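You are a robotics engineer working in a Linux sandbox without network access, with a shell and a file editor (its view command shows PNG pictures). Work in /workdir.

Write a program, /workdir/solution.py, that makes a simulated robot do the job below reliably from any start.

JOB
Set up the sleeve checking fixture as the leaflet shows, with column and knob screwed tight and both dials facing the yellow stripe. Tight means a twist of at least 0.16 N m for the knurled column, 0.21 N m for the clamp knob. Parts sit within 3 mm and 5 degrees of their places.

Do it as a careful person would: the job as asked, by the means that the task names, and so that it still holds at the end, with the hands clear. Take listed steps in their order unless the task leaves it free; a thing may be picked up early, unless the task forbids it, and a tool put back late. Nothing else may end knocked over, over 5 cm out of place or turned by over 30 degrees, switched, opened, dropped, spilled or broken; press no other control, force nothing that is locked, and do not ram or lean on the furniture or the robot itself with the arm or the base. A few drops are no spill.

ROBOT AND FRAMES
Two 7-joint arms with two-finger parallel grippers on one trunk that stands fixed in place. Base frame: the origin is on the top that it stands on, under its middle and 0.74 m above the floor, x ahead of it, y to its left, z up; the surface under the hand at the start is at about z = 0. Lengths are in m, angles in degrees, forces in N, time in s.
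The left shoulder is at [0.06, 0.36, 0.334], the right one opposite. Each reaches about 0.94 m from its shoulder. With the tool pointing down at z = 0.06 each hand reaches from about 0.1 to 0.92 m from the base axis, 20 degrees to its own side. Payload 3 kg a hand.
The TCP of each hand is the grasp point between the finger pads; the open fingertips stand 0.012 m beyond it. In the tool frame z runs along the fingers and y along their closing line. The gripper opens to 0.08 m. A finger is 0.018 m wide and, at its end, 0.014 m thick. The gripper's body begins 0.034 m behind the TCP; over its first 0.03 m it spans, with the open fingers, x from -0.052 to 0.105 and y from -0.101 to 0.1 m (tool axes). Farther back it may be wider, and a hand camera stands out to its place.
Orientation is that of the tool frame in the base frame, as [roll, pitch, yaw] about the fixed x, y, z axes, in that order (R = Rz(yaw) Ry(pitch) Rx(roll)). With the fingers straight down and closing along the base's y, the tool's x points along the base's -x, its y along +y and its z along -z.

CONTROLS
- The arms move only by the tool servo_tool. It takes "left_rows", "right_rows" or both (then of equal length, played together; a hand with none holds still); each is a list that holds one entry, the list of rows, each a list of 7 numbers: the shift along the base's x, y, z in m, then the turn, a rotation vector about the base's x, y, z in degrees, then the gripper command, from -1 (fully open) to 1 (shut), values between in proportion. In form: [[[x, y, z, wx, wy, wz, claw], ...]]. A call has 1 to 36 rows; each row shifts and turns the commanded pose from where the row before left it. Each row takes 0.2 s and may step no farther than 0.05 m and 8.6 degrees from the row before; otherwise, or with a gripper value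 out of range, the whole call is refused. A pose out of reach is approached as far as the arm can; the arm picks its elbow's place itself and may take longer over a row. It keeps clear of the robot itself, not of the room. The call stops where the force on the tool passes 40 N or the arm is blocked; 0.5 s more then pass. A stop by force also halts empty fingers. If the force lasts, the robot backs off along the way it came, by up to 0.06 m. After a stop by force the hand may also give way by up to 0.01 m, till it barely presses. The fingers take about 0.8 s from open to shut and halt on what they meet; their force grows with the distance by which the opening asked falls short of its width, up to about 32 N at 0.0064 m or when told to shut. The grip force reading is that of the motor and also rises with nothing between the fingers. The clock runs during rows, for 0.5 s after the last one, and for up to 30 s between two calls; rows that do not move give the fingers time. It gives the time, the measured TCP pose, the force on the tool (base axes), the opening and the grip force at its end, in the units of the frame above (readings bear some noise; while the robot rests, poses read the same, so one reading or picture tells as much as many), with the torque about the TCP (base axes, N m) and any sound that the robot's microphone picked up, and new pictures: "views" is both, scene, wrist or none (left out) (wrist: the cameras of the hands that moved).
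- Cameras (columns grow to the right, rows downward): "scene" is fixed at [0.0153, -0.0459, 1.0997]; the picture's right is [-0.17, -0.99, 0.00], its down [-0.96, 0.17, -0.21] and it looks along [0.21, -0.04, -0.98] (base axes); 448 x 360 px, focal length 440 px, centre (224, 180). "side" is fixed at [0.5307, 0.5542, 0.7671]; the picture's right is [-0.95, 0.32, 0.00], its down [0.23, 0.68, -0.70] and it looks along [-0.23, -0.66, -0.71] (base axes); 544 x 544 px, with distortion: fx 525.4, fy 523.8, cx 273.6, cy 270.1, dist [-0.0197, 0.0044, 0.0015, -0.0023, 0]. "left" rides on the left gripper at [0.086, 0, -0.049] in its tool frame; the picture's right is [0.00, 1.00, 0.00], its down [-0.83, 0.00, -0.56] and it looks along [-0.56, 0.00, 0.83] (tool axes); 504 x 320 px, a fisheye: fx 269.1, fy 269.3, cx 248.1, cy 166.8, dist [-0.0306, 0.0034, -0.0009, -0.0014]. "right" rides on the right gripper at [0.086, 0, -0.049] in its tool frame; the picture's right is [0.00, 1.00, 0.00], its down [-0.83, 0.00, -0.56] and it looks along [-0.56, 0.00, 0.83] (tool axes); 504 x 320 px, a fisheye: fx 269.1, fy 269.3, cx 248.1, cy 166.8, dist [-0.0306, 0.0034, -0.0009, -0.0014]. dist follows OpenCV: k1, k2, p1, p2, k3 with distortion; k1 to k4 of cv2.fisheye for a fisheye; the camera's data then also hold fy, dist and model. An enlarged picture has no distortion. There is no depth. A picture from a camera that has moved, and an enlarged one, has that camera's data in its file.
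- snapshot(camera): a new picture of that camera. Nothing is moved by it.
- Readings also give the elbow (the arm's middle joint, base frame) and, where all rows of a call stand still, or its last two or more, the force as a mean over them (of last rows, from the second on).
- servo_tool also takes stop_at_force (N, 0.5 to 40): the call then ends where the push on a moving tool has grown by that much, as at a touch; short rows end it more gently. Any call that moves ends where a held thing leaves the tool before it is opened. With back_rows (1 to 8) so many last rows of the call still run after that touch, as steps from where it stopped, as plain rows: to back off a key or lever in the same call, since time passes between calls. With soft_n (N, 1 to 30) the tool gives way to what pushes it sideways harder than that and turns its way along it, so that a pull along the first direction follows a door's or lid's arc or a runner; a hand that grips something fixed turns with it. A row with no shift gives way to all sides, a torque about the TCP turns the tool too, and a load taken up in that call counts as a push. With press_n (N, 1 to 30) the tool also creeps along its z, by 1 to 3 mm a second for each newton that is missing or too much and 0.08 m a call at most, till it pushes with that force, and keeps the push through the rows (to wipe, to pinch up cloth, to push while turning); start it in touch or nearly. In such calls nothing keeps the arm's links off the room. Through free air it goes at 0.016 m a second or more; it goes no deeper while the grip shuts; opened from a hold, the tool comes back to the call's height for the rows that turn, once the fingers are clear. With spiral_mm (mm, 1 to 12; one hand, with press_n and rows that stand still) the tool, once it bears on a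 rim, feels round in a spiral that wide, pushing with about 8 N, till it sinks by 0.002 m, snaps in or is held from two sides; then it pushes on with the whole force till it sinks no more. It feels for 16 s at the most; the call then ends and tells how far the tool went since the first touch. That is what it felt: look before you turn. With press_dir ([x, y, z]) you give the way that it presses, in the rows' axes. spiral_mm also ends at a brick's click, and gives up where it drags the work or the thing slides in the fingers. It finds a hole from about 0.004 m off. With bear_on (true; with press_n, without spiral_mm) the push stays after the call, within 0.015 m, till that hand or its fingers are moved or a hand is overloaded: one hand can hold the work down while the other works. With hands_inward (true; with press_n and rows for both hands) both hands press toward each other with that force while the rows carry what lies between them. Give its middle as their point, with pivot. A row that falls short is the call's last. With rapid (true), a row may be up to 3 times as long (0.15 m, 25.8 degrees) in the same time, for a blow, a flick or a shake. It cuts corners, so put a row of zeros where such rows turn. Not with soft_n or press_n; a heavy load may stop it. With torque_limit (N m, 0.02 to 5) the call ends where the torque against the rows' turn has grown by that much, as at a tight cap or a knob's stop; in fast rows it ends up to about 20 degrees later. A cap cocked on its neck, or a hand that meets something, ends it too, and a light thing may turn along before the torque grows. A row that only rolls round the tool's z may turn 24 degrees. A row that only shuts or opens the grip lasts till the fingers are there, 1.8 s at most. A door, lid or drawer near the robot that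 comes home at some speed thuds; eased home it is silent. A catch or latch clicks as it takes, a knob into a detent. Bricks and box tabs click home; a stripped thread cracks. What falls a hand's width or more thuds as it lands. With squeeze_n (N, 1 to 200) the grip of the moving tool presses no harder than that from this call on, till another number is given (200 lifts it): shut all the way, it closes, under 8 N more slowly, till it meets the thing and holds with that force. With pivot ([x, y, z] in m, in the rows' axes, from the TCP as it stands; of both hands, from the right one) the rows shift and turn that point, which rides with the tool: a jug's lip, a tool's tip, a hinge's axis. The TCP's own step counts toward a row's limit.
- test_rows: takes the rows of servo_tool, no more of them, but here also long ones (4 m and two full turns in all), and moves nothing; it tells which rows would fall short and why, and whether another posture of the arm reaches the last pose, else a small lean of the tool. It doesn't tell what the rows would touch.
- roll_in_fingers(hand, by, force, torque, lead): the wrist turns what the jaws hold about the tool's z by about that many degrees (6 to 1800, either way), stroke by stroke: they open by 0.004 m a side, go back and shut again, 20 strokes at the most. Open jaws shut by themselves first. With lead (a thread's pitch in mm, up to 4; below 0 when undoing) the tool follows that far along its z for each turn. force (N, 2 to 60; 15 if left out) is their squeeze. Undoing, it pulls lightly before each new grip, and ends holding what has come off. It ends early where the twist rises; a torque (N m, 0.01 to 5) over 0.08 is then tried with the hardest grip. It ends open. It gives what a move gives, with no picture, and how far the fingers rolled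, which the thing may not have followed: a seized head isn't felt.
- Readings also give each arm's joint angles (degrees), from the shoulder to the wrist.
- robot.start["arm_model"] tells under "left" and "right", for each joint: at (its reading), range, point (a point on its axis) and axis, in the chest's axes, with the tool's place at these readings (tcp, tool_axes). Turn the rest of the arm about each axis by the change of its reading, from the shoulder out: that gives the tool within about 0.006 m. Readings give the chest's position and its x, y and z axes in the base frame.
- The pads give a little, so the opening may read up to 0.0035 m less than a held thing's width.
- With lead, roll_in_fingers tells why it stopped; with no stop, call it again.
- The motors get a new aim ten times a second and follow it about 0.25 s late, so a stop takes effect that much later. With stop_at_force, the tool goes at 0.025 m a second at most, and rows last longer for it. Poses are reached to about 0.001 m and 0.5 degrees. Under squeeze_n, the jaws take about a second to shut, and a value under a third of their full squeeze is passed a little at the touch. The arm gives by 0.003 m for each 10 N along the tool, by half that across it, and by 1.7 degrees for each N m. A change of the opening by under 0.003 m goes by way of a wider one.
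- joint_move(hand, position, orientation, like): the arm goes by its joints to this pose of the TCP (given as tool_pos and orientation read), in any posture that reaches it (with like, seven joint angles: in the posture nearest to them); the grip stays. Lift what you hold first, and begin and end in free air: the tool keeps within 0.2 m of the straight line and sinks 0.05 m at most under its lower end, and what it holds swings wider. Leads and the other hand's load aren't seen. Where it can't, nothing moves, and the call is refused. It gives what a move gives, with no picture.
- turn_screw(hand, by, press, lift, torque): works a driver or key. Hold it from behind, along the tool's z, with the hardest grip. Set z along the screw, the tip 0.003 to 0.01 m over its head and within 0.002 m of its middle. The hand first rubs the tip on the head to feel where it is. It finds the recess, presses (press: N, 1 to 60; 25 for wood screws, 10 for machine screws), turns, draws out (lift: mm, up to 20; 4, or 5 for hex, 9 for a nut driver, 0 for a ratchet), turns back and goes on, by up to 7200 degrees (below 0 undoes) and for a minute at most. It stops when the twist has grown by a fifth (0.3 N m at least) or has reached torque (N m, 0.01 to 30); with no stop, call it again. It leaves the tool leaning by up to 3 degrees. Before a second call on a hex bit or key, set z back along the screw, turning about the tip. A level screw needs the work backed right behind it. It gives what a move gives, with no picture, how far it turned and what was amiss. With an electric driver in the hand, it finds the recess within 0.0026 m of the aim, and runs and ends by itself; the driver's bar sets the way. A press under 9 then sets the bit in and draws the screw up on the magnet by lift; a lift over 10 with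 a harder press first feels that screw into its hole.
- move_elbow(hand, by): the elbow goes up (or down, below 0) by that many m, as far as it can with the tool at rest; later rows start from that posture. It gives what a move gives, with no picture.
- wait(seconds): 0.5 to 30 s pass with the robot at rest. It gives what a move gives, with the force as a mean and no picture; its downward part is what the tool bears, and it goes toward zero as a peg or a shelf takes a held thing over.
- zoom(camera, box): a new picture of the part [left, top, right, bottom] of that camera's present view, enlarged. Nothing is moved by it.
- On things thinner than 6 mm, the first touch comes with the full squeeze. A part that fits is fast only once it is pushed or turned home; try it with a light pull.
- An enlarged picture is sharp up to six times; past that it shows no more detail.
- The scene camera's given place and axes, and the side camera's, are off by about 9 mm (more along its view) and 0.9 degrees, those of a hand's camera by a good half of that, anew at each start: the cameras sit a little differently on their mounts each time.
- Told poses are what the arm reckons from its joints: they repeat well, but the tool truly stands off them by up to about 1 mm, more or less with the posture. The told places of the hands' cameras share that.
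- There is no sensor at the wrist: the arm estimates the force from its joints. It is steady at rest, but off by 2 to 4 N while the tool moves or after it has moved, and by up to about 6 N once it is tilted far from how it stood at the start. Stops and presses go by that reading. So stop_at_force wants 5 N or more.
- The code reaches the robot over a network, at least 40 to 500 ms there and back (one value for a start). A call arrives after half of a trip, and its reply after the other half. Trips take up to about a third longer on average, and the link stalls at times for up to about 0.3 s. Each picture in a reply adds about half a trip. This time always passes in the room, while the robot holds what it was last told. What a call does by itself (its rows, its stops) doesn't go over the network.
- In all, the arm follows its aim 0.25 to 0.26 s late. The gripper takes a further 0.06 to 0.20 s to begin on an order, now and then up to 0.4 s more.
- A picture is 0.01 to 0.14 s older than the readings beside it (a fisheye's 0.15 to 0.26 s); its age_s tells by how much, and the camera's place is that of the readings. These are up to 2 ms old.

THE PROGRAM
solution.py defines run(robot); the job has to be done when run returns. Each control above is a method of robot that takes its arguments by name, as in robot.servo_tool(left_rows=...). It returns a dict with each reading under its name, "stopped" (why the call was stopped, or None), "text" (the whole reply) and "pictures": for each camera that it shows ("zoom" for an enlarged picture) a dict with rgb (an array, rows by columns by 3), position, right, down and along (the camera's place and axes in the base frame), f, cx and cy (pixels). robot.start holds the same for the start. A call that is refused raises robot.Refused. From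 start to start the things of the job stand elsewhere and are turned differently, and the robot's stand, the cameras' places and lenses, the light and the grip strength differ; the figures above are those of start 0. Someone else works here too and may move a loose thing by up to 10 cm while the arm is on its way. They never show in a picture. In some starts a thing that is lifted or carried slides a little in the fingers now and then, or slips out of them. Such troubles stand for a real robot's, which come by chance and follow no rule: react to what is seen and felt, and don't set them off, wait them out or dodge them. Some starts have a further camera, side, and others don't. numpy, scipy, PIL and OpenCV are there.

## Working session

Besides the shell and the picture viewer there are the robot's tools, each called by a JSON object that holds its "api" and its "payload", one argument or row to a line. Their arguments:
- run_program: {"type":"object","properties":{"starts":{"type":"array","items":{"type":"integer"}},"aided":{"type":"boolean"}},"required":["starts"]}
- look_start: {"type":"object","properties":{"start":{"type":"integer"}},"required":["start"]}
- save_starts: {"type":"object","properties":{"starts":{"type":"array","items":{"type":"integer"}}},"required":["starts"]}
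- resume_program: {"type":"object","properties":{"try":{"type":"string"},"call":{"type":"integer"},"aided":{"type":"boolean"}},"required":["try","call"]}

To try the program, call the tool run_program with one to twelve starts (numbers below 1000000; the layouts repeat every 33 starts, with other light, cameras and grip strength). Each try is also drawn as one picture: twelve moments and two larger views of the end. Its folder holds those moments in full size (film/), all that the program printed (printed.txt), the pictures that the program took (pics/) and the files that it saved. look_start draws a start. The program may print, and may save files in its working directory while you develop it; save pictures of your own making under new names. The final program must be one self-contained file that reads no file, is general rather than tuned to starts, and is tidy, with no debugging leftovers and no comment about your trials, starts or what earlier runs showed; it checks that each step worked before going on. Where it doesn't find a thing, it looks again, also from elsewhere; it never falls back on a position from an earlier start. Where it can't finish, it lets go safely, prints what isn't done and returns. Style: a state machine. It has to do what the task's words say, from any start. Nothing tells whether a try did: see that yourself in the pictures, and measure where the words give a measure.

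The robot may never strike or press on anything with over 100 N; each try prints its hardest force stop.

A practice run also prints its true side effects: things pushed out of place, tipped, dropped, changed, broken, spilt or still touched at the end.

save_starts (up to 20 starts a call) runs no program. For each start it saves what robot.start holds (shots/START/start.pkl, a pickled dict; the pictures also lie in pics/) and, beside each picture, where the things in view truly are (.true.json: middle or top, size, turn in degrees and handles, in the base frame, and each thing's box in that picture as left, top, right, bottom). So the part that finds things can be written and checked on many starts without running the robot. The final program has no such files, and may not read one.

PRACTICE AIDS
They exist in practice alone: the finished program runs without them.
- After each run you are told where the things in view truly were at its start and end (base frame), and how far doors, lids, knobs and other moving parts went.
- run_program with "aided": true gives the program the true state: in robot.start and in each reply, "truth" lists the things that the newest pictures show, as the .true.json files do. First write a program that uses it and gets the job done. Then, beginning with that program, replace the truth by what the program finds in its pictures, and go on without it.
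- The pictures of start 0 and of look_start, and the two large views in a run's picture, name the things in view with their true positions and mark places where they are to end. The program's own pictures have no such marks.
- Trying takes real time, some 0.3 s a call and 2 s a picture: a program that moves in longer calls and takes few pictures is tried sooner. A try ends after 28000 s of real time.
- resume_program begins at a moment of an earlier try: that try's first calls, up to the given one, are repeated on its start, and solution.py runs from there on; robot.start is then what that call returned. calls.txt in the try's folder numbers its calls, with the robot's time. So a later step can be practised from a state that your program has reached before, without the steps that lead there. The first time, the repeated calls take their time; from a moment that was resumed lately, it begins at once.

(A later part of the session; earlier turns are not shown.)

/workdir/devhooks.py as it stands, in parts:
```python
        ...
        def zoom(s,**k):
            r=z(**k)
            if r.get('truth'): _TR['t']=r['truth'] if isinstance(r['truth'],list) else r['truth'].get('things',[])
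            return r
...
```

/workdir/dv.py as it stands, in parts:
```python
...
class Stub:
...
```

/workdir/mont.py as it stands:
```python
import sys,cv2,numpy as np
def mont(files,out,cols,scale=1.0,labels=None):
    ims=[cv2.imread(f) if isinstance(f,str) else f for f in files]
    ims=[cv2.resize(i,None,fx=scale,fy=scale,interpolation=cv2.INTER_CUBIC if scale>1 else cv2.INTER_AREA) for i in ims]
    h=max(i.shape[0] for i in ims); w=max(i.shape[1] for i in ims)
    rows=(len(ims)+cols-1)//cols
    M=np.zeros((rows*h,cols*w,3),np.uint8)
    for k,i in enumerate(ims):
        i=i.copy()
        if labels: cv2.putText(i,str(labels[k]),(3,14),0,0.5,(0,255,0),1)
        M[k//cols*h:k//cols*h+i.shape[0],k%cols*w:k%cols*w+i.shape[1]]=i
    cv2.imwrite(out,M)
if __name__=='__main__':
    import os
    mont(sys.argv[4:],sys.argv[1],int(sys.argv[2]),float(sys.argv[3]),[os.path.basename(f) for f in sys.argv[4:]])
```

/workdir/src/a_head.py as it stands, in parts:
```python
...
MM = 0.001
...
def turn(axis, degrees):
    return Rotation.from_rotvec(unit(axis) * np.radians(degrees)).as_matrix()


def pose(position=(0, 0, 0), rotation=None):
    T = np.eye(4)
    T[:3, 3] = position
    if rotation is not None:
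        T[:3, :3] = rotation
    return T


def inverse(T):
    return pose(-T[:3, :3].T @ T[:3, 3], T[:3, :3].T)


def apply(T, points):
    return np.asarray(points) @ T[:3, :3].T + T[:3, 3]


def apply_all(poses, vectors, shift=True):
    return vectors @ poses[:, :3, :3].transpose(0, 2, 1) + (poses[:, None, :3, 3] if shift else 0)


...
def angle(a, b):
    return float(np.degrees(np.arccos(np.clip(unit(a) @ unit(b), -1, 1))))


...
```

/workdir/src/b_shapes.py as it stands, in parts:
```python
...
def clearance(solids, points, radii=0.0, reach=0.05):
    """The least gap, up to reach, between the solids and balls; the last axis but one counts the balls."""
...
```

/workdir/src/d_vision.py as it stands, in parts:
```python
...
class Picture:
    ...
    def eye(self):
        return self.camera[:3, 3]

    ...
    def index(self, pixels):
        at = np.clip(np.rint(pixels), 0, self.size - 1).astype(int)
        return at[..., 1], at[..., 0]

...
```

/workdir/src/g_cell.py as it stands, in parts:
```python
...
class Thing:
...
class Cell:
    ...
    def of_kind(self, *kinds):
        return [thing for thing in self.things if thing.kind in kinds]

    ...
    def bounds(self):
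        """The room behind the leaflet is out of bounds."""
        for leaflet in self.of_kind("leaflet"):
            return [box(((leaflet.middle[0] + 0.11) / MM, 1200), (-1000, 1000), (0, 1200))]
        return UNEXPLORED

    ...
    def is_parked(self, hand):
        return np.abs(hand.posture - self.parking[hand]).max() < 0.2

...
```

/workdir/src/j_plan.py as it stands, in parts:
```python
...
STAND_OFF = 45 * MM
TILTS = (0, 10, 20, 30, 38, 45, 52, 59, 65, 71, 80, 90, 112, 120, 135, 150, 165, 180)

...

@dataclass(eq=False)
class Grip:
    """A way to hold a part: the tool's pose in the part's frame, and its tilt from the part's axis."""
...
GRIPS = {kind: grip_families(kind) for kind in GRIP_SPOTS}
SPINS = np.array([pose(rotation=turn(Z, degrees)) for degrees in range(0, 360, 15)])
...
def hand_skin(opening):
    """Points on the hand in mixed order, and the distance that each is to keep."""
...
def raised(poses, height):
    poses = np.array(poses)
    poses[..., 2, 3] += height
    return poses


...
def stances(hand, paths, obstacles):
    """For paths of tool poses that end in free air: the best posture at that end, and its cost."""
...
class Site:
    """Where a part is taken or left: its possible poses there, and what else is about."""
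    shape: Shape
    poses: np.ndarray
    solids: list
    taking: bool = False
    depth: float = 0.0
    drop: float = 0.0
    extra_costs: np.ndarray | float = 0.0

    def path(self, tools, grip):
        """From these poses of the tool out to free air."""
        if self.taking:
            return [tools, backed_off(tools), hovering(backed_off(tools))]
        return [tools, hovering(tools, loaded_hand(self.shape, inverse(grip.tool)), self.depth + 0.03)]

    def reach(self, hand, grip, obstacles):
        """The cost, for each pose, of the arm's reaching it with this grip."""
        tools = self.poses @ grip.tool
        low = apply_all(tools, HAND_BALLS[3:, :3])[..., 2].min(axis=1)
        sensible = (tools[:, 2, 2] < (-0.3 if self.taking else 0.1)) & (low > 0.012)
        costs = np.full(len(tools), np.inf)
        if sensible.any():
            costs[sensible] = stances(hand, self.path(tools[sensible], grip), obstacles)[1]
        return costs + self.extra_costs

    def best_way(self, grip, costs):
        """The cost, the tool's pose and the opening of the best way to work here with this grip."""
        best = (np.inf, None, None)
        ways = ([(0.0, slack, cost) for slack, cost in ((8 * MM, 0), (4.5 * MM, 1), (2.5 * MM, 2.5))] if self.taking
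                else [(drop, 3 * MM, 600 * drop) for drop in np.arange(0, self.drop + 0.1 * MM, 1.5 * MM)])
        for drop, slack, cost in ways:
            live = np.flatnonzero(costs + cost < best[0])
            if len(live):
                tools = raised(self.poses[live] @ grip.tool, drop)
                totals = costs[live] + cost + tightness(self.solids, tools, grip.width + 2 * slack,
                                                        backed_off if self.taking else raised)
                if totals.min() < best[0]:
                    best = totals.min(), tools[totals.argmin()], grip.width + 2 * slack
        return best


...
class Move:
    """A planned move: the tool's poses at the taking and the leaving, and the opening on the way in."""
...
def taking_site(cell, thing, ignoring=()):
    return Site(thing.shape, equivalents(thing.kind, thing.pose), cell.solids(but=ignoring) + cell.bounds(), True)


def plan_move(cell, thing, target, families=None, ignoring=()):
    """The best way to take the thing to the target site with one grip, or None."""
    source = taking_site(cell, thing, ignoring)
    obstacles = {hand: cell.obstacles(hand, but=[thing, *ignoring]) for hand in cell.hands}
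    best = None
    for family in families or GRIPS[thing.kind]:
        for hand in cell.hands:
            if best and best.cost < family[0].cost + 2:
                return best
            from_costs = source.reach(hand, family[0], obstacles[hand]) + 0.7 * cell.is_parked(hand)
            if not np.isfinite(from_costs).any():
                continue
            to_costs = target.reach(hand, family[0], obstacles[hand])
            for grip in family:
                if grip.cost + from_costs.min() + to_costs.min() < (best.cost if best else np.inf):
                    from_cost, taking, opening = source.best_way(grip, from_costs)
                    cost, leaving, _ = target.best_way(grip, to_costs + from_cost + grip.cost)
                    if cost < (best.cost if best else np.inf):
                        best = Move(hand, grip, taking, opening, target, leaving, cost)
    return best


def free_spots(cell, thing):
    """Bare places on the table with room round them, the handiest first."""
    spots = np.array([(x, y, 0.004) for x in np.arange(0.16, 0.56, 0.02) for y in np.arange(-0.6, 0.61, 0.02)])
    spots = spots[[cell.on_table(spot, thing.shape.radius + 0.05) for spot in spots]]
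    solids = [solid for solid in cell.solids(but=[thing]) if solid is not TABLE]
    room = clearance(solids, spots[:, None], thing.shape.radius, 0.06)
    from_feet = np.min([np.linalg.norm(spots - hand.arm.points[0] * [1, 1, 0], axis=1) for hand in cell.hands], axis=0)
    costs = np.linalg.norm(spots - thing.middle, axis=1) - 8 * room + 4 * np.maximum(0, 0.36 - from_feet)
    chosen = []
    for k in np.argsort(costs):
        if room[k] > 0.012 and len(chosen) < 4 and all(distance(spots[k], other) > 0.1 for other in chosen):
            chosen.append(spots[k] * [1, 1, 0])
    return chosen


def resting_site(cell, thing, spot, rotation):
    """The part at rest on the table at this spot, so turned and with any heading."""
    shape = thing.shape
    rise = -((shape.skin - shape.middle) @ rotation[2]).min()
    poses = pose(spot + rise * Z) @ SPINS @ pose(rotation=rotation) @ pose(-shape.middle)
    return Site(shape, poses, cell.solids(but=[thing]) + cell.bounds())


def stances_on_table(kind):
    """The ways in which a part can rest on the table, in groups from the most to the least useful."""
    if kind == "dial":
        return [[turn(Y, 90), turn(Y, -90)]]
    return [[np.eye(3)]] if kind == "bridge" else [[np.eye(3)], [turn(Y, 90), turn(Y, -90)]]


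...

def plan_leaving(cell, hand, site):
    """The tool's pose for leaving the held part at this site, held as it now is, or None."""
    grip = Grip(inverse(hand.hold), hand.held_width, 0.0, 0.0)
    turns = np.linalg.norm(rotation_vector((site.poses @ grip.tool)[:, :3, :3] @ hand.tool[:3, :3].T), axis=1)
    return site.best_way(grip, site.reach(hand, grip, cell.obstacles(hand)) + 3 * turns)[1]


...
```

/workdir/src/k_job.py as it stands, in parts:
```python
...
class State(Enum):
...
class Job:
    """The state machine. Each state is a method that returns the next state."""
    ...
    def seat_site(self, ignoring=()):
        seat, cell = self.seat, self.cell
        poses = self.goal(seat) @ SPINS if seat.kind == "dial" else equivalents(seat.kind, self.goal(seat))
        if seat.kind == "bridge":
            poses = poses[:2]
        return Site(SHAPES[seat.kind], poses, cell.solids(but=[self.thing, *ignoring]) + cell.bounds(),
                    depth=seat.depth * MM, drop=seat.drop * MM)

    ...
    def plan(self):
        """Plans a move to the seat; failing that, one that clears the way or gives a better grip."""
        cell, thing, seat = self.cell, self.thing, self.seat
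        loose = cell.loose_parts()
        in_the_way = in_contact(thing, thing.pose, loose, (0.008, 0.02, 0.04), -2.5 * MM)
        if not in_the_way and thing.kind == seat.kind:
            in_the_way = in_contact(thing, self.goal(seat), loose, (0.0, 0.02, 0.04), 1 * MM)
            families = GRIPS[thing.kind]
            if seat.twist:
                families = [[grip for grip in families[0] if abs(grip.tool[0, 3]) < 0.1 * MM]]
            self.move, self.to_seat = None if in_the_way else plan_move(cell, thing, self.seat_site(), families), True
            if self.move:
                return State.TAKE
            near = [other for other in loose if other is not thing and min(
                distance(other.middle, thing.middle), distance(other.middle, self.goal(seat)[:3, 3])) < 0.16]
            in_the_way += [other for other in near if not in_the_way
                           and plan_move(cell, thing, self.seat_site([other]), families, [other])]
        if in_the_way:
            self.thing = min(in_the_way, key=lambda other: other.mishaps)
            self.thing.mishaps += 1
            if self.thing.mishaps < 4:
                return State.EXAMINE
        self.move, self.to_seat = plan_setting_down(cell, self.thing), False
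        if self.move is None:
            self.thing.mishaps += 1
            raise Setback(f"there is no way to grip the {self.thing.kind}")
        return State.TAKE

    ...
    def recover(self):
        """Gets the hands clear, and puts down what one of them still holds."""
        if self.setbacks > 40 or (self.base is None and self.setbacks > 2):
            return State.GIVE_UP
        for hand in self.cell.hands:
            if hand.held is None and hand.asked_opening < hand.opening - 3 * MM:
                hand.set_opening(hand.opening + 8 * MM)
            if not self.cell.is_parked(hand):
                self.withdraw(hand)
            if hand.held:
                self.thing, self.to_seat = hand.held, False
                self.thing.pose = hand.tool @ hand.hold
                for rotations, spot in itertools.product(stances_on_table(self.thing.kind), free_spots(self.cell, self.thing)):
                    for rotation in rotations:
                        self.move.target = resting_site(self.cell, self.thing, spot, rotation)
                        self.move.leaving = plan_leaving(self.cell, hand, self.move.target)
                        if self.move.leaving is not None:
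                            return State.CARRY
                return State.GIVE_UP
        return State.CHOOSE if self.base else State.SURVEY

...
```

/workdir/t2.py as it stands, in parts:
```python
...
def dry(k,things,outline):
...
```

```bash
cd /workdir && python3 - <<'EOF'
p='src/j_plan.py'; s=open(p).read()
s=s.replace("80, 90, 112, 120, 135, 150, 165, 180)","80, 90, 105, 120, 128, 135, 143, 152, 160, 180)")
a=s.index("    def reach(self, hand, grip, obstacles):"); b=s.index("    def best_way(")
s=s[:a]+'''    def has_room(self, family):
        """For each pose, whether some grip of the family may have room here."""
        if family[0] not in self.known:
            tools = raised(self.poses @ np.array([grip.tool for grip in family])[:, None], self.drop)
            points, margins = hand_skin(round(family[0].width + 5 * MM, 4))
            room = tools[..., 2, 2] < (-0.3 if self.taking else 0.1)
            room &= (tools[..., 2, :3] @ points.T - margins).min(axis=-1) + tools[..., 2, 3] > 0
            if room.any():
                room[room] = clearance(self.solids, apply_all(tools[room], points[:150]), margins[:150], MM) > 0
            self.known[family[0]] = room.any(axis=0)
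        return self.known[family[0]]

    def reach(self, hand, family, obstacles):
        """For each pose, the cost of the arm's reaching it with a grip of this family."""
        if (hand, family[0]) not in self.known:
            costs, live = np.full(len(self.poses), np.inf), self.has_room(family)
            if live.any():
                costs[live] = stances(hand, self.path(self.poses[live] @ family[0].tool, family[0]), obstacles)[1]
            self.known[hand, family[0]] = costs
        return self.known[hand, family[0]]

'''+s[b:]
s=s.replace("    extra_costs: np.ndarray | float = 0.0\n","    known: dict = field(default_factory=dict)\n")
a=s.index("def plan_move("); b=s.index("def free_spots(")
s=s[:a]+'''def plan_move(cell, thing, source, target, families=None, ignoring=()):
    """The best way to take the thing from the source to the target with one grip, or None."""
    obstacles = {hand: cell.obstacles(hand, but=[thing, *ignoring]) for hand in cell.hands}
    best, least = None, np.inf
    for family, hand in itertools.product(families or GRIPS[thing.kind], cell.hands):
        if least < 1.2 * family[0].cost + 2:
            break
        if not (source.has_room(family).any() and target.has_room(family).any()):
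            continue
        from_costs = source.reach(hand, family, obstacles[hand]) + 0.7 * cell.is_parked(hand)
        if not np.isfinite(from_costs).any():
            continue
        to_costs = target.reach(hand, family, obstacles[hand])
        for grip in family:
            if grip.cost + from_costs.min() + to_costs.min() < least:
                from_cost, taking, opening = source.best_way(grip, from_costs)
                cost, leaving, _ = target.best_way(grip, to_costs + from_cost + grip.cost)
                if cost < least:
                    best, least = Move(hand, grip, taking, opening, target, leaving, cost), cost
    return best


'''+s[b:]
a=s.index("def resting_site("); b=s.index("def plan_leaving(")
s=s[:a]+'''def resting_sites(cell, thing):
    """Sites at which the part may be left on the table: standing before lying, flat before leaning."""
    shape, lean = thing.shape, angle(thing.pose[:3, 2], Z)
    spots, solids = free_spots(cell, thing), cell.solids(but=[thing]) + cell.bounds()
    for tilt, spot in itertools.product(RESTING_TILTS[thing.kind], spots):
        if tilt <= 90 or lean > 135:
            rotations = [turn(Y, tilt), turn(Y, -tilt)] if tilt else [np.eye(3)]
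            rise = -min(((shape.skin - shape.middle) @ rotation[2]).min() for rotation in rotations)
            yield Site(shape, np.concatenate([pose(spot + rise * Z) @ SPINS @ pose(-rotation @ shape.middle, rotation)
                                              for rotation in rotations]), solids)


def plan_setting_down(cell, thing):
    source = taking_site(cell, thing)
    return next(filter(None, (plan_move(cell, thing, source, target) for target in resting_sites(cell, thing))), None)


'''+s[b:]
s=s.replace('''@dataclass(eq=False)
class Grip:''','''# The tilts at which a part may be let go on the table so that it comes to stand or to lie
RESTING_TILTS = {"button": (0, 90, 105, 120), "spigot": (0, 90, 102, 112), "column": (0, 90), "pillar": (0, 90),
                 "sleeve": (0, 15, 30, 90, 100, 108), "washer": (0, 20, 40), "knob": (0, 15, 30, 90, 102, 112),
                 "bush": (0, 12, 90, 105, 115), "bridge": (0,), "dial": (90, 75)}


@dataclass(eq=False)
class Grip:''')
s=s.replace("site.reach(hand, grip, cell.obstacles(hand))","site.reach(hand, [grip], cell.obstacles(hand))")
s=s.replace("len(chosen) < 4","len(chosen) < 3")
open(p,'w').write(s)

p='src/k_job.py'; s=open(p).read()
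s=s.replace("""            self.move, self.to_seat = None if in_the_way else plan_move(cell, thing, self.seat_site(), families), True
            if self.move:
                return State.TAKE
""","""
            def to_seat(*ignoring):
                return plan_move(cell, thing, taking_site(cell, thing, ignoring), self.seat_site(ignoring), families,
                                 ignoring)

            self.move, self.to_seat = None if in_the_way else to_seat(), True
            if self.move:
                return State.TAKE
""")
s=s.replace("""            in_the_way += [other for other in near if not in_the_way
                           and plan_move(cell, thing, self.seat_site([other]), families, [other])]
""","""            if not in_the_way and near and to_seat(*near):
                in_the_way = [other for other in near if to_seat(other)] or near
""")
s=s.replace("""                for rotations, spot in itertools.product(stances_on_table(self.thing.kind), free_spots(self.cell, self.thing)):
                    for rotation in rotations:
                        self.move.target = resting_site(self.cell, self.thing, spot, rotation)
                        self.move.leaving = plan_leaving(self.cell, hand, self.move.target)
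                        if self.move.leaving is not None:
                            return State.CARRY
""","""                for site in resting_sites(self.cell, self.thing):
                    self.move.target, self.move.leaving = site, plan_leaving(self.cell, hand, site)
                    if self.move.leaving is not None:
                        return State.CARRY
""")
open(p,'w').write(s)
p='dv.py'; s=open(p).read()
s+='''
def state(d,n=-1):
    """job with the things as believed at picture n of a run"""
    k=int(d.split('start')[1]); L=pickle.load(open(d+'/piclog.pkl','rb')); l=L[n]; j=Job(Stub(k)); c=j.cell; c.outline=l['outline']
    c.things=[Thing(a,b.copy(),fitted=f) for a,b,f,h in l['things']]; j.base=c.of_kind('base')[0]
    for h in c.hands: h.readings[h.name+'_joint angles']=np.degrees(c.parking[h])
    return j,c
'''
open(p,'w').write(s)
EOF
cat > t3.py <<'EOF'
from dv import *
from t2 import dry
d='runs/016_start0'
L=pickle.load(open(d+'/piclog.pkl','rb')); fs=sorted(glob.glob(d+'/pics/*zoom.json'),key=lambda f:int(os.path.basename(f).split('_')[0]))
for n in (21,25,30,39,40,41,46,52):
    l=L[n]; h=l['hand']; T=pose(l['readings'][h+'_tool_pos'],Rotation.from_euler('xyz',l['readings'][h+'_orientation'],degrees=True).as_matrix())
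    print(n,h,(apply(inverse(T),json.load(open(fs[n]))['position'])*1e3).round(1))
j,c=state(d,62)
sp=c.of_kind('spigot')[0]; t=time.time(); m=plan_setting_down(c,sp); print(time.time()-t, m and (m.grip.tilt,m.cost,angle((m.leaving@inverse(m.grip.tool))[:3,2],Z)))
dry(26,*pickle.load(open('tmp/things26.pkl','rb')))
EOF
timeout 200 python3 -u t3.py; grep -n "" runs/016_start0/calls.txt | sed -n '55,75p' | tr '\n' ';'
```

```text
21 right [ 85.9   1.  -49.3]
25 left [ 86.8  -0.6 -49.2]
30 left [ 86.    1.  -49.2]
39 left [ 85.3   0.1 -49.5]
40 left [ 85.6  -1.1 -49.2]
41 left [ 85.6  -0.9 -49.3]
46 left [ 85.4   1.1 -49.3]
52 left [ 85.   -0.6 -48.9]
2.4752392768859863 (-135, np.float64(17.225761284712604), 101.99999999987364)
button left   tilt   0 cost  4.9 slack 8.0 seat True hold [ 4.   0.  27.5] drop -0.0 yaw 75 1.0s
button left   tilt   0 cost  1.7 slack 8.0 seat True hold [ 0.   0.  26.8] drop 0.0 yaw -120 0.7s
button left   tilt   0 cost  1.7 slack 8.0 seat True hold [ 0.   0.  26.8] drop 0.0 yaw -120 0.8s
spigot left   tilt  30 cost  9.2 slack 8.0 seat True hold [-14.5   0.   31.6] drop 0.0 yaw 30 3.3s
column left   tilt   0 cost  4.5 slack 8.0 seat True hold [ 0.   0.  61.3] drop 0.0 yaw -120 0.5s
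pillar left   tilt  20 cost  8.2 slack 8.0 seat True hold [-21.2   0.   61.3] drop -0.0 yaw -150 2.1s
sleeve right  tilt   0 cost  4.8 slack 8.0 seat True hold [ 0.  0. 18.] drop -0.0 yaw -150 0.6s
  !! there is no way to grip the bridge
  !! there is no way to grip the bridge
  !! there is no way to grip the bridge
  !! there is no way to grip the bridge
  !! there is no way to grip the bridge
  !! there is no way to grip the bridge
  !! there is no way to grip the bridge
  !! there is no way to grip the bridge
  !! there is no way to grip the bridge
  !! there is no way to grip the bridge
State.GIVE_UP
turn None 1.3
turn None 1.5
55:55 73.8 s zoom;56:56 76.2 s joint_move;57:57 77.3 s wait;58:58 77.5 s zoom;59:59 81.0 s joint_move;60:60 82.1 s wait;61:61 82.2 s zoom;62:62 85.1 s joint_move;63:63 86.2 s wait;64:64 86.4 s zoom;65:65 88.4 s joint_move;66:66 89.5 s wait;67:67 89.7 s zoom;68:68 92.4 s joint_move;69:69 93.6 s wait;70:70 93.7 s zoom;71:71 98.6 s joint_move;72:72 100.2 s joint_move;73:73 102.5 s joint_move;74:74 103.6 s wait;75:75 103.8 s zoom;
```

```bash
cd /workdir && ls && wc -l src/*.py && cat build.sh
```

```text
__pycache__
bak
build.sh
devhooks.py
devlib.py
dv.py
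exp.py
fake.py
mont.py
old
pics
runs
shots
solution.py
src
start0
t1.py
t2.py
t3.py
t4.py
tmp
    87 src/a_head.py
   204 src/b_shapes.py
    98 src/bb_parts.py
   120 src/c_arm.py
   293 src/d_vision.py
   163 src/f_hand.py
   149 src/g_cell.py
   302 src/h_find.py
   128 src/i_survey.py
   290 src/j_plan.py
   443 src/k_job.py
  2277 total
#!/bin/bash
# build.sh dev|final
cd /workdir
if [ "$1" = final ]; then cat src/*.py | grep -v '#dev$' > solution.py; else cat src/*.py devhooks.py > solution.py; fi
python3 -m py_compile solution.py && wc -l solution.py
```

```bash
cd /workdir && cat src/a_head.py src/b_shapes.py src/bb_parts.py
```

```text
"""Sets up the sleeve checking fixture with a two-armed robot."""
import itertools
from contextlib import suppress
from dataclasses import dataclass, field
from enum import Enum, auto
from functools import cache, cached_property

import cv2
import numpy as np
from scipy.optimize import least_squares
from scipy.spatial.transform import Rotation

MM = 0.001
X, Y, Z = np.eye(3)


# ---------------------------------------------------------------- poses

def dot(a, b):
    return np.einsum("...i,...i->...", a, b)


def unit(v):
    v = np.asarray(v, float)
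    return v / (np.sqrt(dot(v, v))[..., None] + 1e-12)


def turn(axis, degrees):
    return Rotation.from_rotvec(unit(axis) * np.radians(degrees)).as_matrix()


def pose(position=(0, 0, 0), rotation=None):
    T = np.eye(4)
    T[:3, 3] = position
    if rotation is not None:
        T[:3, :3] = rotation
    return T


def inverse(T):
    return pose(-T[:3, :3].T @ T[:3, 3], T[:3, :3].T)


def apply(T, points):
    return np.asarray(points) @ T[:3, :3].T + T[:3, 3]


def apply_all(poses, vectors, shift=True):
    return vectors @ poses[:, :3, :3].transpose(0, 2, 1) + (poses[:, None, :3, 3] if shift else 0)


def shifted(T, by):
    return pose(T[:3, 3] + by, T[:3, :3])


def axes(z, x):
    """The rotation with this z axis whose x axis is nearest to x."""
    z = unit(z)
    y = unit(np.cross(z, x))
    return np.column_stack([np.cross(y, z), y, z])


def aligning(a, b):
    """The smallest rotation that takes direction a to direction b."""
    return turn(np.cross(a, b) + 1e-12 * Y, angle(a, b))


def angle(a, b):
    return float(np.degrees(np.arccos(np.clip(unit(a) @ unit(b), -1, 1))))


def heading(degrees):
    return np.array([np.cos(np.radians(degrees)), np.sin(np.radians(degrees)), 0.0])


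def rotation_vector(R):
    return Rotation.from_matrix(R).as_rotvec()


def nudge(step):
    """The pose of a small step: three shifts, then a rotation vector."""
    return pose(step[:3], Rotation.from_rotvec(step[3:]).as_matrix())


def distance(a, b):
    return float(np.linalg.norm(np.asarray(a) - np.asarray(b)))


# ---------------------------------------------------------------- shapes

@dataclass
class Solid:
    """A box, or a cylinder about its z axis; half holds its half sizes."""
    pose: np.ndarray
    half: np.ndarray
    round: bool = False

    def moved(self, T):
        return Solid(T @ self.pose, self.half, self.round)

    def local(self, points):
        """The x, y and z of the points in the solid's frame."""
        points = np.asarray(points, float)
        turned_back = self.pose[:3, :3].T @ (points - self.pose[:3, 3]).reshape(-1, 3).T
        return turned_back.reshape(3, *points.shape[:-1])

    def gap(self, points):
        """Signed distance of the points from the surface."""
        x, y, z = np.abs(self.local(points))
        if self.round:
            x, y = np.sqrt(x * x + y * y), 0.0
        x, y, z = x - self.half[0], y - self.half[1], z - self.half[2]
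        outside = np.sqrt(np.maximum(x, 0) ** 2 + np.maximum(y, 0) ** 2 + np.maximum(z, 0) ** 2)
        return outside + np.minimum(np.maximum(np.maximum(x, y), z), 0)

    def hides(self, points, eye, slack=0.3 * MM):
        """Whether the solid stands between each point and the eye."""
        starts, half = self.local(points), self.half - slack
        ways = [end - start + 1e-12 for start, end in zip(starts, self.local(eye))]
        first, last = 0.0, 1.0
        for k in (2,) if self.round else (0, 1, 2):
            middle, reach = -starts[k] / ways[k], half[k] / np.abs(ways[k])
            first, last = np.maximum(first, middle - reach), np.minimum(last, middle + reach)
        if self.round:
            (x, y, _), (dx, dy, _) = starts, ways
            length = dx * dx + dy * dy
            middle = -(x * dx + y * dy) / length
            reach = np.sqrt(np.maximum(middle ** 2 - (x * x + y * y - half[0] ** 2) / length, 0))
            first, last = np.maximum(first, middle - reach), np.minimum(last, middle + reach)
        return first < last

    def skin(self, spacing):
        """Points spread over the surface."""
        ticks = [np.linspace(-h, h, int(np.ceil(2 * h / spacing)) + 1) for h in self.half]
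        if self.round:
            points = []
            for r in ticks[0][ticks[0] >= -1e-9]:
                around = np.linspace(0, 2 * np.pi, int(2 * np.pi * r / spacing) + 6, endpoint=False)
                for z in (ticks[2] if r > self.half[0] - 1e-9 else ticks[2][[0, -1]]):
                    points.append(np.column_stack([r * np.cos(around), r * np.sin(around), 0 * around + z]))
            return apply(self.pose, np.vstack(points))
        grid = np.stack(np.meshgrid(*ticks), axis=-1).reshape(-1, 3)
        return apply(self.pose, grid[(np.abs(grid) > self.half - 1e-9).any(axis=1)])


def box(xs, ys, zs):
    """The box between these limits in mm."""
    limits = np.sort(np.array([xs, ys, zs], float), axis=1) * MM
    return Solid(pose(limits.mean(axis=1)), (limits[:, 1] - limits[:, 0]) / 2)


def cylinder(radius, zs, at=(0, 0)):
    """The upright cylinder of these measures in mm."""
    solid = box((at[0] - radius, at[0] + radius), (at[1] - radius, at[1] + radius), zs)
    solid.round = True
    return solid


def rod(start, end, radius):
    """The cylinder round a line, reaching a little beyond its ends."""
    half = distance(start, end) / 2 + 0.7 * radius
    return Solid(pose((start + end) / 2, aligning(Z, end - start)), np.array([radius, radius, half]), True)


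def clearance(solids, points, radii=0.0, reach=0.05):
    """The least gap, up to reach, between the solids and balls; the last axis but one counts the balls."""
    gaps = np.full(points.shape[:-1], reach)
    flat = points.reshape(-1, 3)
    low, high = flat.min(axis=0), flat.max(axis=0)
    for solid in solids:
        extent = np.abs(solid.pose[:3, :3]) @ solid.half + reach + np.max(radii)
        if (solid.pose[:3, 3] + extent > low).all() and (solid.pose[:3, 3] - extent < high).all():
            gaps = np.minimum(gaps, solid.gap(points) - radii)
    return gaps.min(axis=-1)


class Shape:
    """What a thing looks like and the room it takes up; built from measures in mm.

    An edge sample is a point, its direction, the normals of the two faces that meet there and
    the weight it has when both faces are seen. A patch is a point on a face with its colour.
    """

    def __init__(self, spacing=2.0):
        self.spacing = spacing
        self.solids, self.edge_list, self.patch_list = [], [], []

    def add_edges(self, frame, points, directions, one, other, weight):
        points = np.asarray(points, float)
        vectors = [np.broadcast_to(v, points.shape) @ frame[:3, :3].T for v in (directions, one, other)]
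        self.edge_list.append(np.column_stack([apply(frame, points * MM), *vectors, np.full(len(points), weight)]))

    def add_patches(self, frame, points, normals, colour):
        if colour:
            normals = np.broadcast_to(normals, np.shape(points)) @ frame[:3, :3].T
            self.patch_list.append((apply(frame, np.asarray(points) * MM), normals, colour))

    def spokes(self, radius):
        around = np.linspace(0, 2 * np.pi, max(12, int(2 * np.pi * radius / self.spacing)), endpoint=False)
        return np.column_stack([np.cos(around), np.sin(around), 0 * around])

    def circle(self, radius, centre, weight=1.0, normal=Z):
        """A circle drawn on, or a hole in, a level face."""
        out = self.spokes(radius)
        self.add_edges(np.eye(4), out * radius + centre, np.cross(Z, out), normal, normal, weight)
        return self

    def line(self, start, end, one=Z, other=Z, weight=1.0):
        count = max(2, int(distance(start, end) / self.spacing))
        points = np.linspace(start, end, count + 2)[1:-1]
        self.add_edges(np.eye(4), points, unit(np.subtract(end, start)), one, other, weight)
        return self

    def outline(self, corners, normal=Z, weight=1.0):
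        """A polygon drawn on a face."""
        for start, end in zip(corners, corners[1:] + corners[:1]):
            self.line(start, end, normal, normal, weight)
        return self

    def block(self, xs, ys, zs, colour=None, crease=0.5):
        self.solids.append(box(xs, ys, zs))
        limits = np.array([xs, ys, zs], float)
        for along in range(3):
            a, b = (along + 1) % 3, (along + 2) % 3
            for i, j in itertools.product((0, 1), repeat=2):
                ends = limits.T.copy()
                ends[:, a], ends[:, b] = limits[a, i], limits[b, j]
                self.line(*ends, np.eye(3)[a] * (2 * i - 1), np.eye(3)[b] * (2 * j - 1), crease)
        grid = np.meshgrid(np.linspace(*xs, 14)[1:-1], np.linspace(*ys, 8)[1:-1])
        for level, normal in zip(zs, (-Z, Z)):
            self.add_patches(np.eye(4), np.column_stack([grid[0].ravel(), grid[1].ravel(), np.full(72, level)]),
                             normal, colour)
        return self

    def lathe(self, profile, solids, frame=np.eye(4), crease=0.5):
        """A turned body. The profile goes (radius, height, colour from here on) outward, up and inward."""
        self.solids += [cylinder(r, (low, high)).moved(frame) for r, low, high in solids]
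        corners = np.array([corner[:2] for corner in profile], float)
        steps = np.diff(corners, axis=0)
        normals = unit(np.column_stack([steps[:, 1], -steps[:, 0]]))
        for k, (radius, height) in enumerate(corners):
            if radius > 0:
                out = self.spokes(radius)
                one, other = (normals[np.clip(i, 0, len(normals) - 1)] for i in (k - 1, k))
                self.add_edges(frame, out * radius + Z * height, np.cross(Z, out), out * one[0] + Z * one[1],
                               out * other[0] + Z * other[1], crease)
        for corner, step, normal, entry in zip(corners, steps, normals, profile):
            count = int(np.linalg.norm(step) / self.spacing)
            for radius, height in corner + step * ((np.arange(count) + 0.5) / max(count, 1))[:, None]:
                out = self.spokes(radius / 2)
                self.add_patches(frame, out * radius + Z * height, out * normal[0] + Z * normal[1],
                                 entry[2] if len(entry) > 2 else None)
                if normal[0] > 0.99:
                    out = np.array([heading(a) for a in range(0, 360, 10)])
                    self.add_edges(frame, out * radius + Z * height, Z, out @ turn(Z, 5), out @ turn(Z, -5), 0)
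        return self

    def done(self):
        random = np.random.default_rng(0)
        edges = random.permutation(np.vstack(self.edge_list))
        self.points, self.directions, self.one, self.other = np.split(edges[:, :12], 4, axis=1)
        self.crease = edges[:, 12]
        self.patches = {}
        for colour in {entry[2] for entry in self.patch_list}:
            chosen = [entry for entry in self.patch_list if entry[2] == colour]
            points, normals = (np.vstack([entry[k] for entry in chosen]) for k in (0, 1))
            some = random.random(len(points)) < 120 / sum(len(entry[0]) for entry in self.patch_list)
            self.patches[colour] = points[some], normals[some]
        self.middle = (self.points.min(axis=0) + self.points.max(axis=0)) / 2
        self.radius = np.linalg.norm(self.points - self.middle, axis=1).max()
        self.loose = self.radius < 0.1
        self.skin = np.vstack([solid.skin(max(4 * MM, self.radius / 12)) for solid in self.solids])
        self.balls = self.covering_balls()
        return self

    def covering_balls(self):
        sizes = np.ptp(self.skin, axis=0)
        ordered = self.skin[np.argsort(self.skin[:, sizes.argmax()])]
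        pieces = np.array_split(ordered, int(round(sizes.max() / np.median(sizes))))
        middles = [(piece.min(axis=0) + piece.max(axis=0)) / 2 for piece in pieces]
        return np.array([[*middle, np.linalg.norm(piece - middle, axis=1).max()]
                         for piece, middle in zip(pieces, middles)])

    def placed(self, T):
        return [solid.moved(T) for solid in self.solids]

    def hides_own(self, points, eye):
        hidden = np.zeros(points.shape[:-1], bool)
        for solid in self.solids:
            hidden |= solid.hides(points, eye) & (solid.gap(points) > -0.8 * MM)
        return hidden


# ---------------------------------------------------------------- the things of the job, in mm

BASE_TOP = 22
BASE_HOLES = {"rest": [(-28, 0), (14, 24.25), (14, -24.25)], "centre": (0, 0), "pillar": (0, -76), "stud": (0, 76)}
PIN_BLOCK_HOLES = [("pillar", 5, 50, 13), ("spigot", 5, -50, 22), ("bush", 68, 40, 13), ("bush", 68, -40, 13),
                   ("button", -55, 62, 10), ("button", -55, 0, 10), ("button", -55, -62, 10)]
BUSH_SPACING = 26.5
DIAL_CENTRE = 64
LEAFLET_SLOPE = pose((-96 * MM, 0, 3 * MM), turn(Y, -60))


def rectangle(xs, ys, z):
    return [(xs[0], ys[0], z), (xs[1], ys[0], z), (xs[1], ys[1], z), (xs[0], ys[1], z)]


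def base_shape():
    """The stripe is on the -x side."""
    shape = Shape().block((-57.7, 50.3), (-105, 105), (0, BASE_TOP), crease=0.1)
    shape.solids += [box((-57.7, 50.3), (-128, 128), (0, 6)), cylinder(5, (0, 36), BASE_HOLES["stud"])]
    shape.solids += [cylinder(5, (0, 11), (x, y)) for x in (-42, 34) for y in (-118, 118)]
    for hole in (*BASE_HOLES["rest"], BASE_HOLES["centre"], BASE_HOLES["pillar"]):
        shape.circle(7.4, (*hole, BASE_TOP))
    return shape.outline(rectangle((-53.7, -42.3), (-60.3, 60.3), BASE_TOP)).done()


def pin_block_shape():
    shape = Shape(3).block((-92, 92), (-95, 95), (0, 18), crease=0.2)
    for kind, x, y, ring in PIN_BLOCK_HOLES:
        shape.circle(ring, (x, y, 18)).circle(7.3 if kind == "bush" else 5.7, (x, y, 18))
    return shape.done()


def parts_board_shape():
    shape = Shape(3).block((-122, 122), (-120, 120), (0, 8), crease=0.2).block((71, 103), (-75, 75), (8, 48))
    for y in (75, -45):
        shape.block((-112, -72), (y - 5, y + 5), (8, 18))
    for x, y, z, radius in ((3, 0, 8, 31), (-2, 85, 8, 16), (10, -85.5, 8, 20), (-44, -85.5, 8, 16),
                            (87, 42, 48, 4.5), (87, -42, 48, 4.5)):
        shape.circle(radius, (x, y, z))
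    return shape.done()


def leaflet_shape():
    """A sheet that leans away from the robot, with its grid of panels."""
    sheet = Shape(5).outline(rectangle((0, 297), (-210, 210), 0)).outline(rectangle((7.5, 269), (-200, 200), 0))
    for x in (95, 183):
        sheet.line((x, -200, 0), (x, 200, 0))
    for y in (-120.5, -40, 40, 120.5):
        sheet.line((95, y, 0), (269, y, 0))
    shape = Shape()
    for edges in sheet.edge_list:
        shape.add_edges(LEAFLET_SLOPE, edges[:, :3] / MM, edges[:, 3:6], Z, Z, 1.0)
    shape.solids = [box((0, 299), (-210, 210), (-150, 0)).moved(LEAFLET_SLOPE), box((-97, 97), (-210, 210), (0, 4))]
    return shape.done()


def bridge_shape():
    shape = Shape().block((-14, 14), (-92, 92), (0, 12), "blue", crease=0.3)
    for y, radius in ((76, 5.5), (BUSH_SPACING, 7.1)):
        for side, (z, normal) in itertools.product((-1, 1), ((0, -Z), (12, Z))):
            shape.circle(radius, (0, side * y, z), normal=normal)
    return shape.done()


def dial_shape():
    """The stem runs up the z axis from the tip, and the face looks along -x."""
    shape = Shape(1.5).lathe([(1, 0), (2, 1), (2, 13), (4, 14), (4, 37), (6.5, 37), (6.5, 43)],
                             [(2, 0, 13), (4, 13, 37), (6.5, 37, 44)])
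    shape.lathe([(3.5, 85), (3.5, 91.5), (0, 92)], [(3.5, 84, 92)])
    return shape.lathe([(0, -9, "grey"), (20.3, -9), (20.5, 3), (22, 3, "dark"), (22, 9, "dark"),
                        (19.3, 9, "pale"), (0, 9)], [(20.5, -9, 3), (22, 3, 9)],
                       pose(Z * DIAL_CENTRE * MM, turn(Y, -90))).done()


def turned(profile, solids, spacing=1.5):
    return Shape(spacing).lathe(profile, solids).done()


SHAPES = {
    "base": base_shape(), "pin block": pin_block_shape(), "parts board": parts_board_shape(),
    "leaflet": leaflet_shape(), "bridge": bridge_shape(), "dial": dial_shape(),
    "button": turned([(0, 0), (3.8, 0), (5, 1.2), (5, 13), (7, 13, "brass"), (7, 23.2), (6.2, 24, "brass"), (0, 24)],
                     [(5, 0, 13), (7, 13, 24)], 1.0),
    "spigot": turned([(0, 0), (3.8, 0), (5, 1.2), (5, 12, "orange"), (18.6, 12, "orange"), (18.6, 32),
                      (16.6, 34, "orange"), (0, 34)], [(5, 0, 12), (18.6, 12, 34)]),
    "column": turned([(5, 0, "dark"), (13, 0, "dark"), (13, 60, "dark"), (5, 60), (5, 88), (4, 89, "grey"), (0, 89)],
                     [(13, 0, 60), (5, 60, 89)]),
    "pillar": turned([(0, 0), (5, 0), (5, 12), (10, 12), (10, 72, "grey"), (4.9, 72), (4.9, 86), (3, 88, "grey"),
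                      (0, 88)], [(5, 0, 12), (10, 12, 72), (4.9, 72, 88)]),
    "sleeve": turned([(19, 0), (28, 0), (28, 19, "green"), (28, 24), (28, 30, "grey"), (25, 30), (25, 24, "grey"),
                      (19.2, 18.3), (19, 0)], [(28, 0, 30)]),
    "washer": turned([(5.3, 0), (13, 0), (13, 7.4), (12.4, 8, "grey"), (5.6, 8), (5.3, 0)], [(13, 0, 8)], 1.2),
    "knob": turned([(5, 0, "red"), (16.4, 0, "red"), (16.4, 16.5), (14, 19, "red"), (0, 19)], [(16.4, 0, 19)]),
    "bush": turned([(4.3, 0, "brass"), (6.8, 0, "brass"), (6.8, 11, "brass"), (10, 11, "brass"), (10, 19.4),
                    (9.4, 20, "brass"), (5.2, 20), (4.3, 19), (4.3, 0)], [(6.8, 0, 11), (10, 11, 20)], 1.0),
}
```

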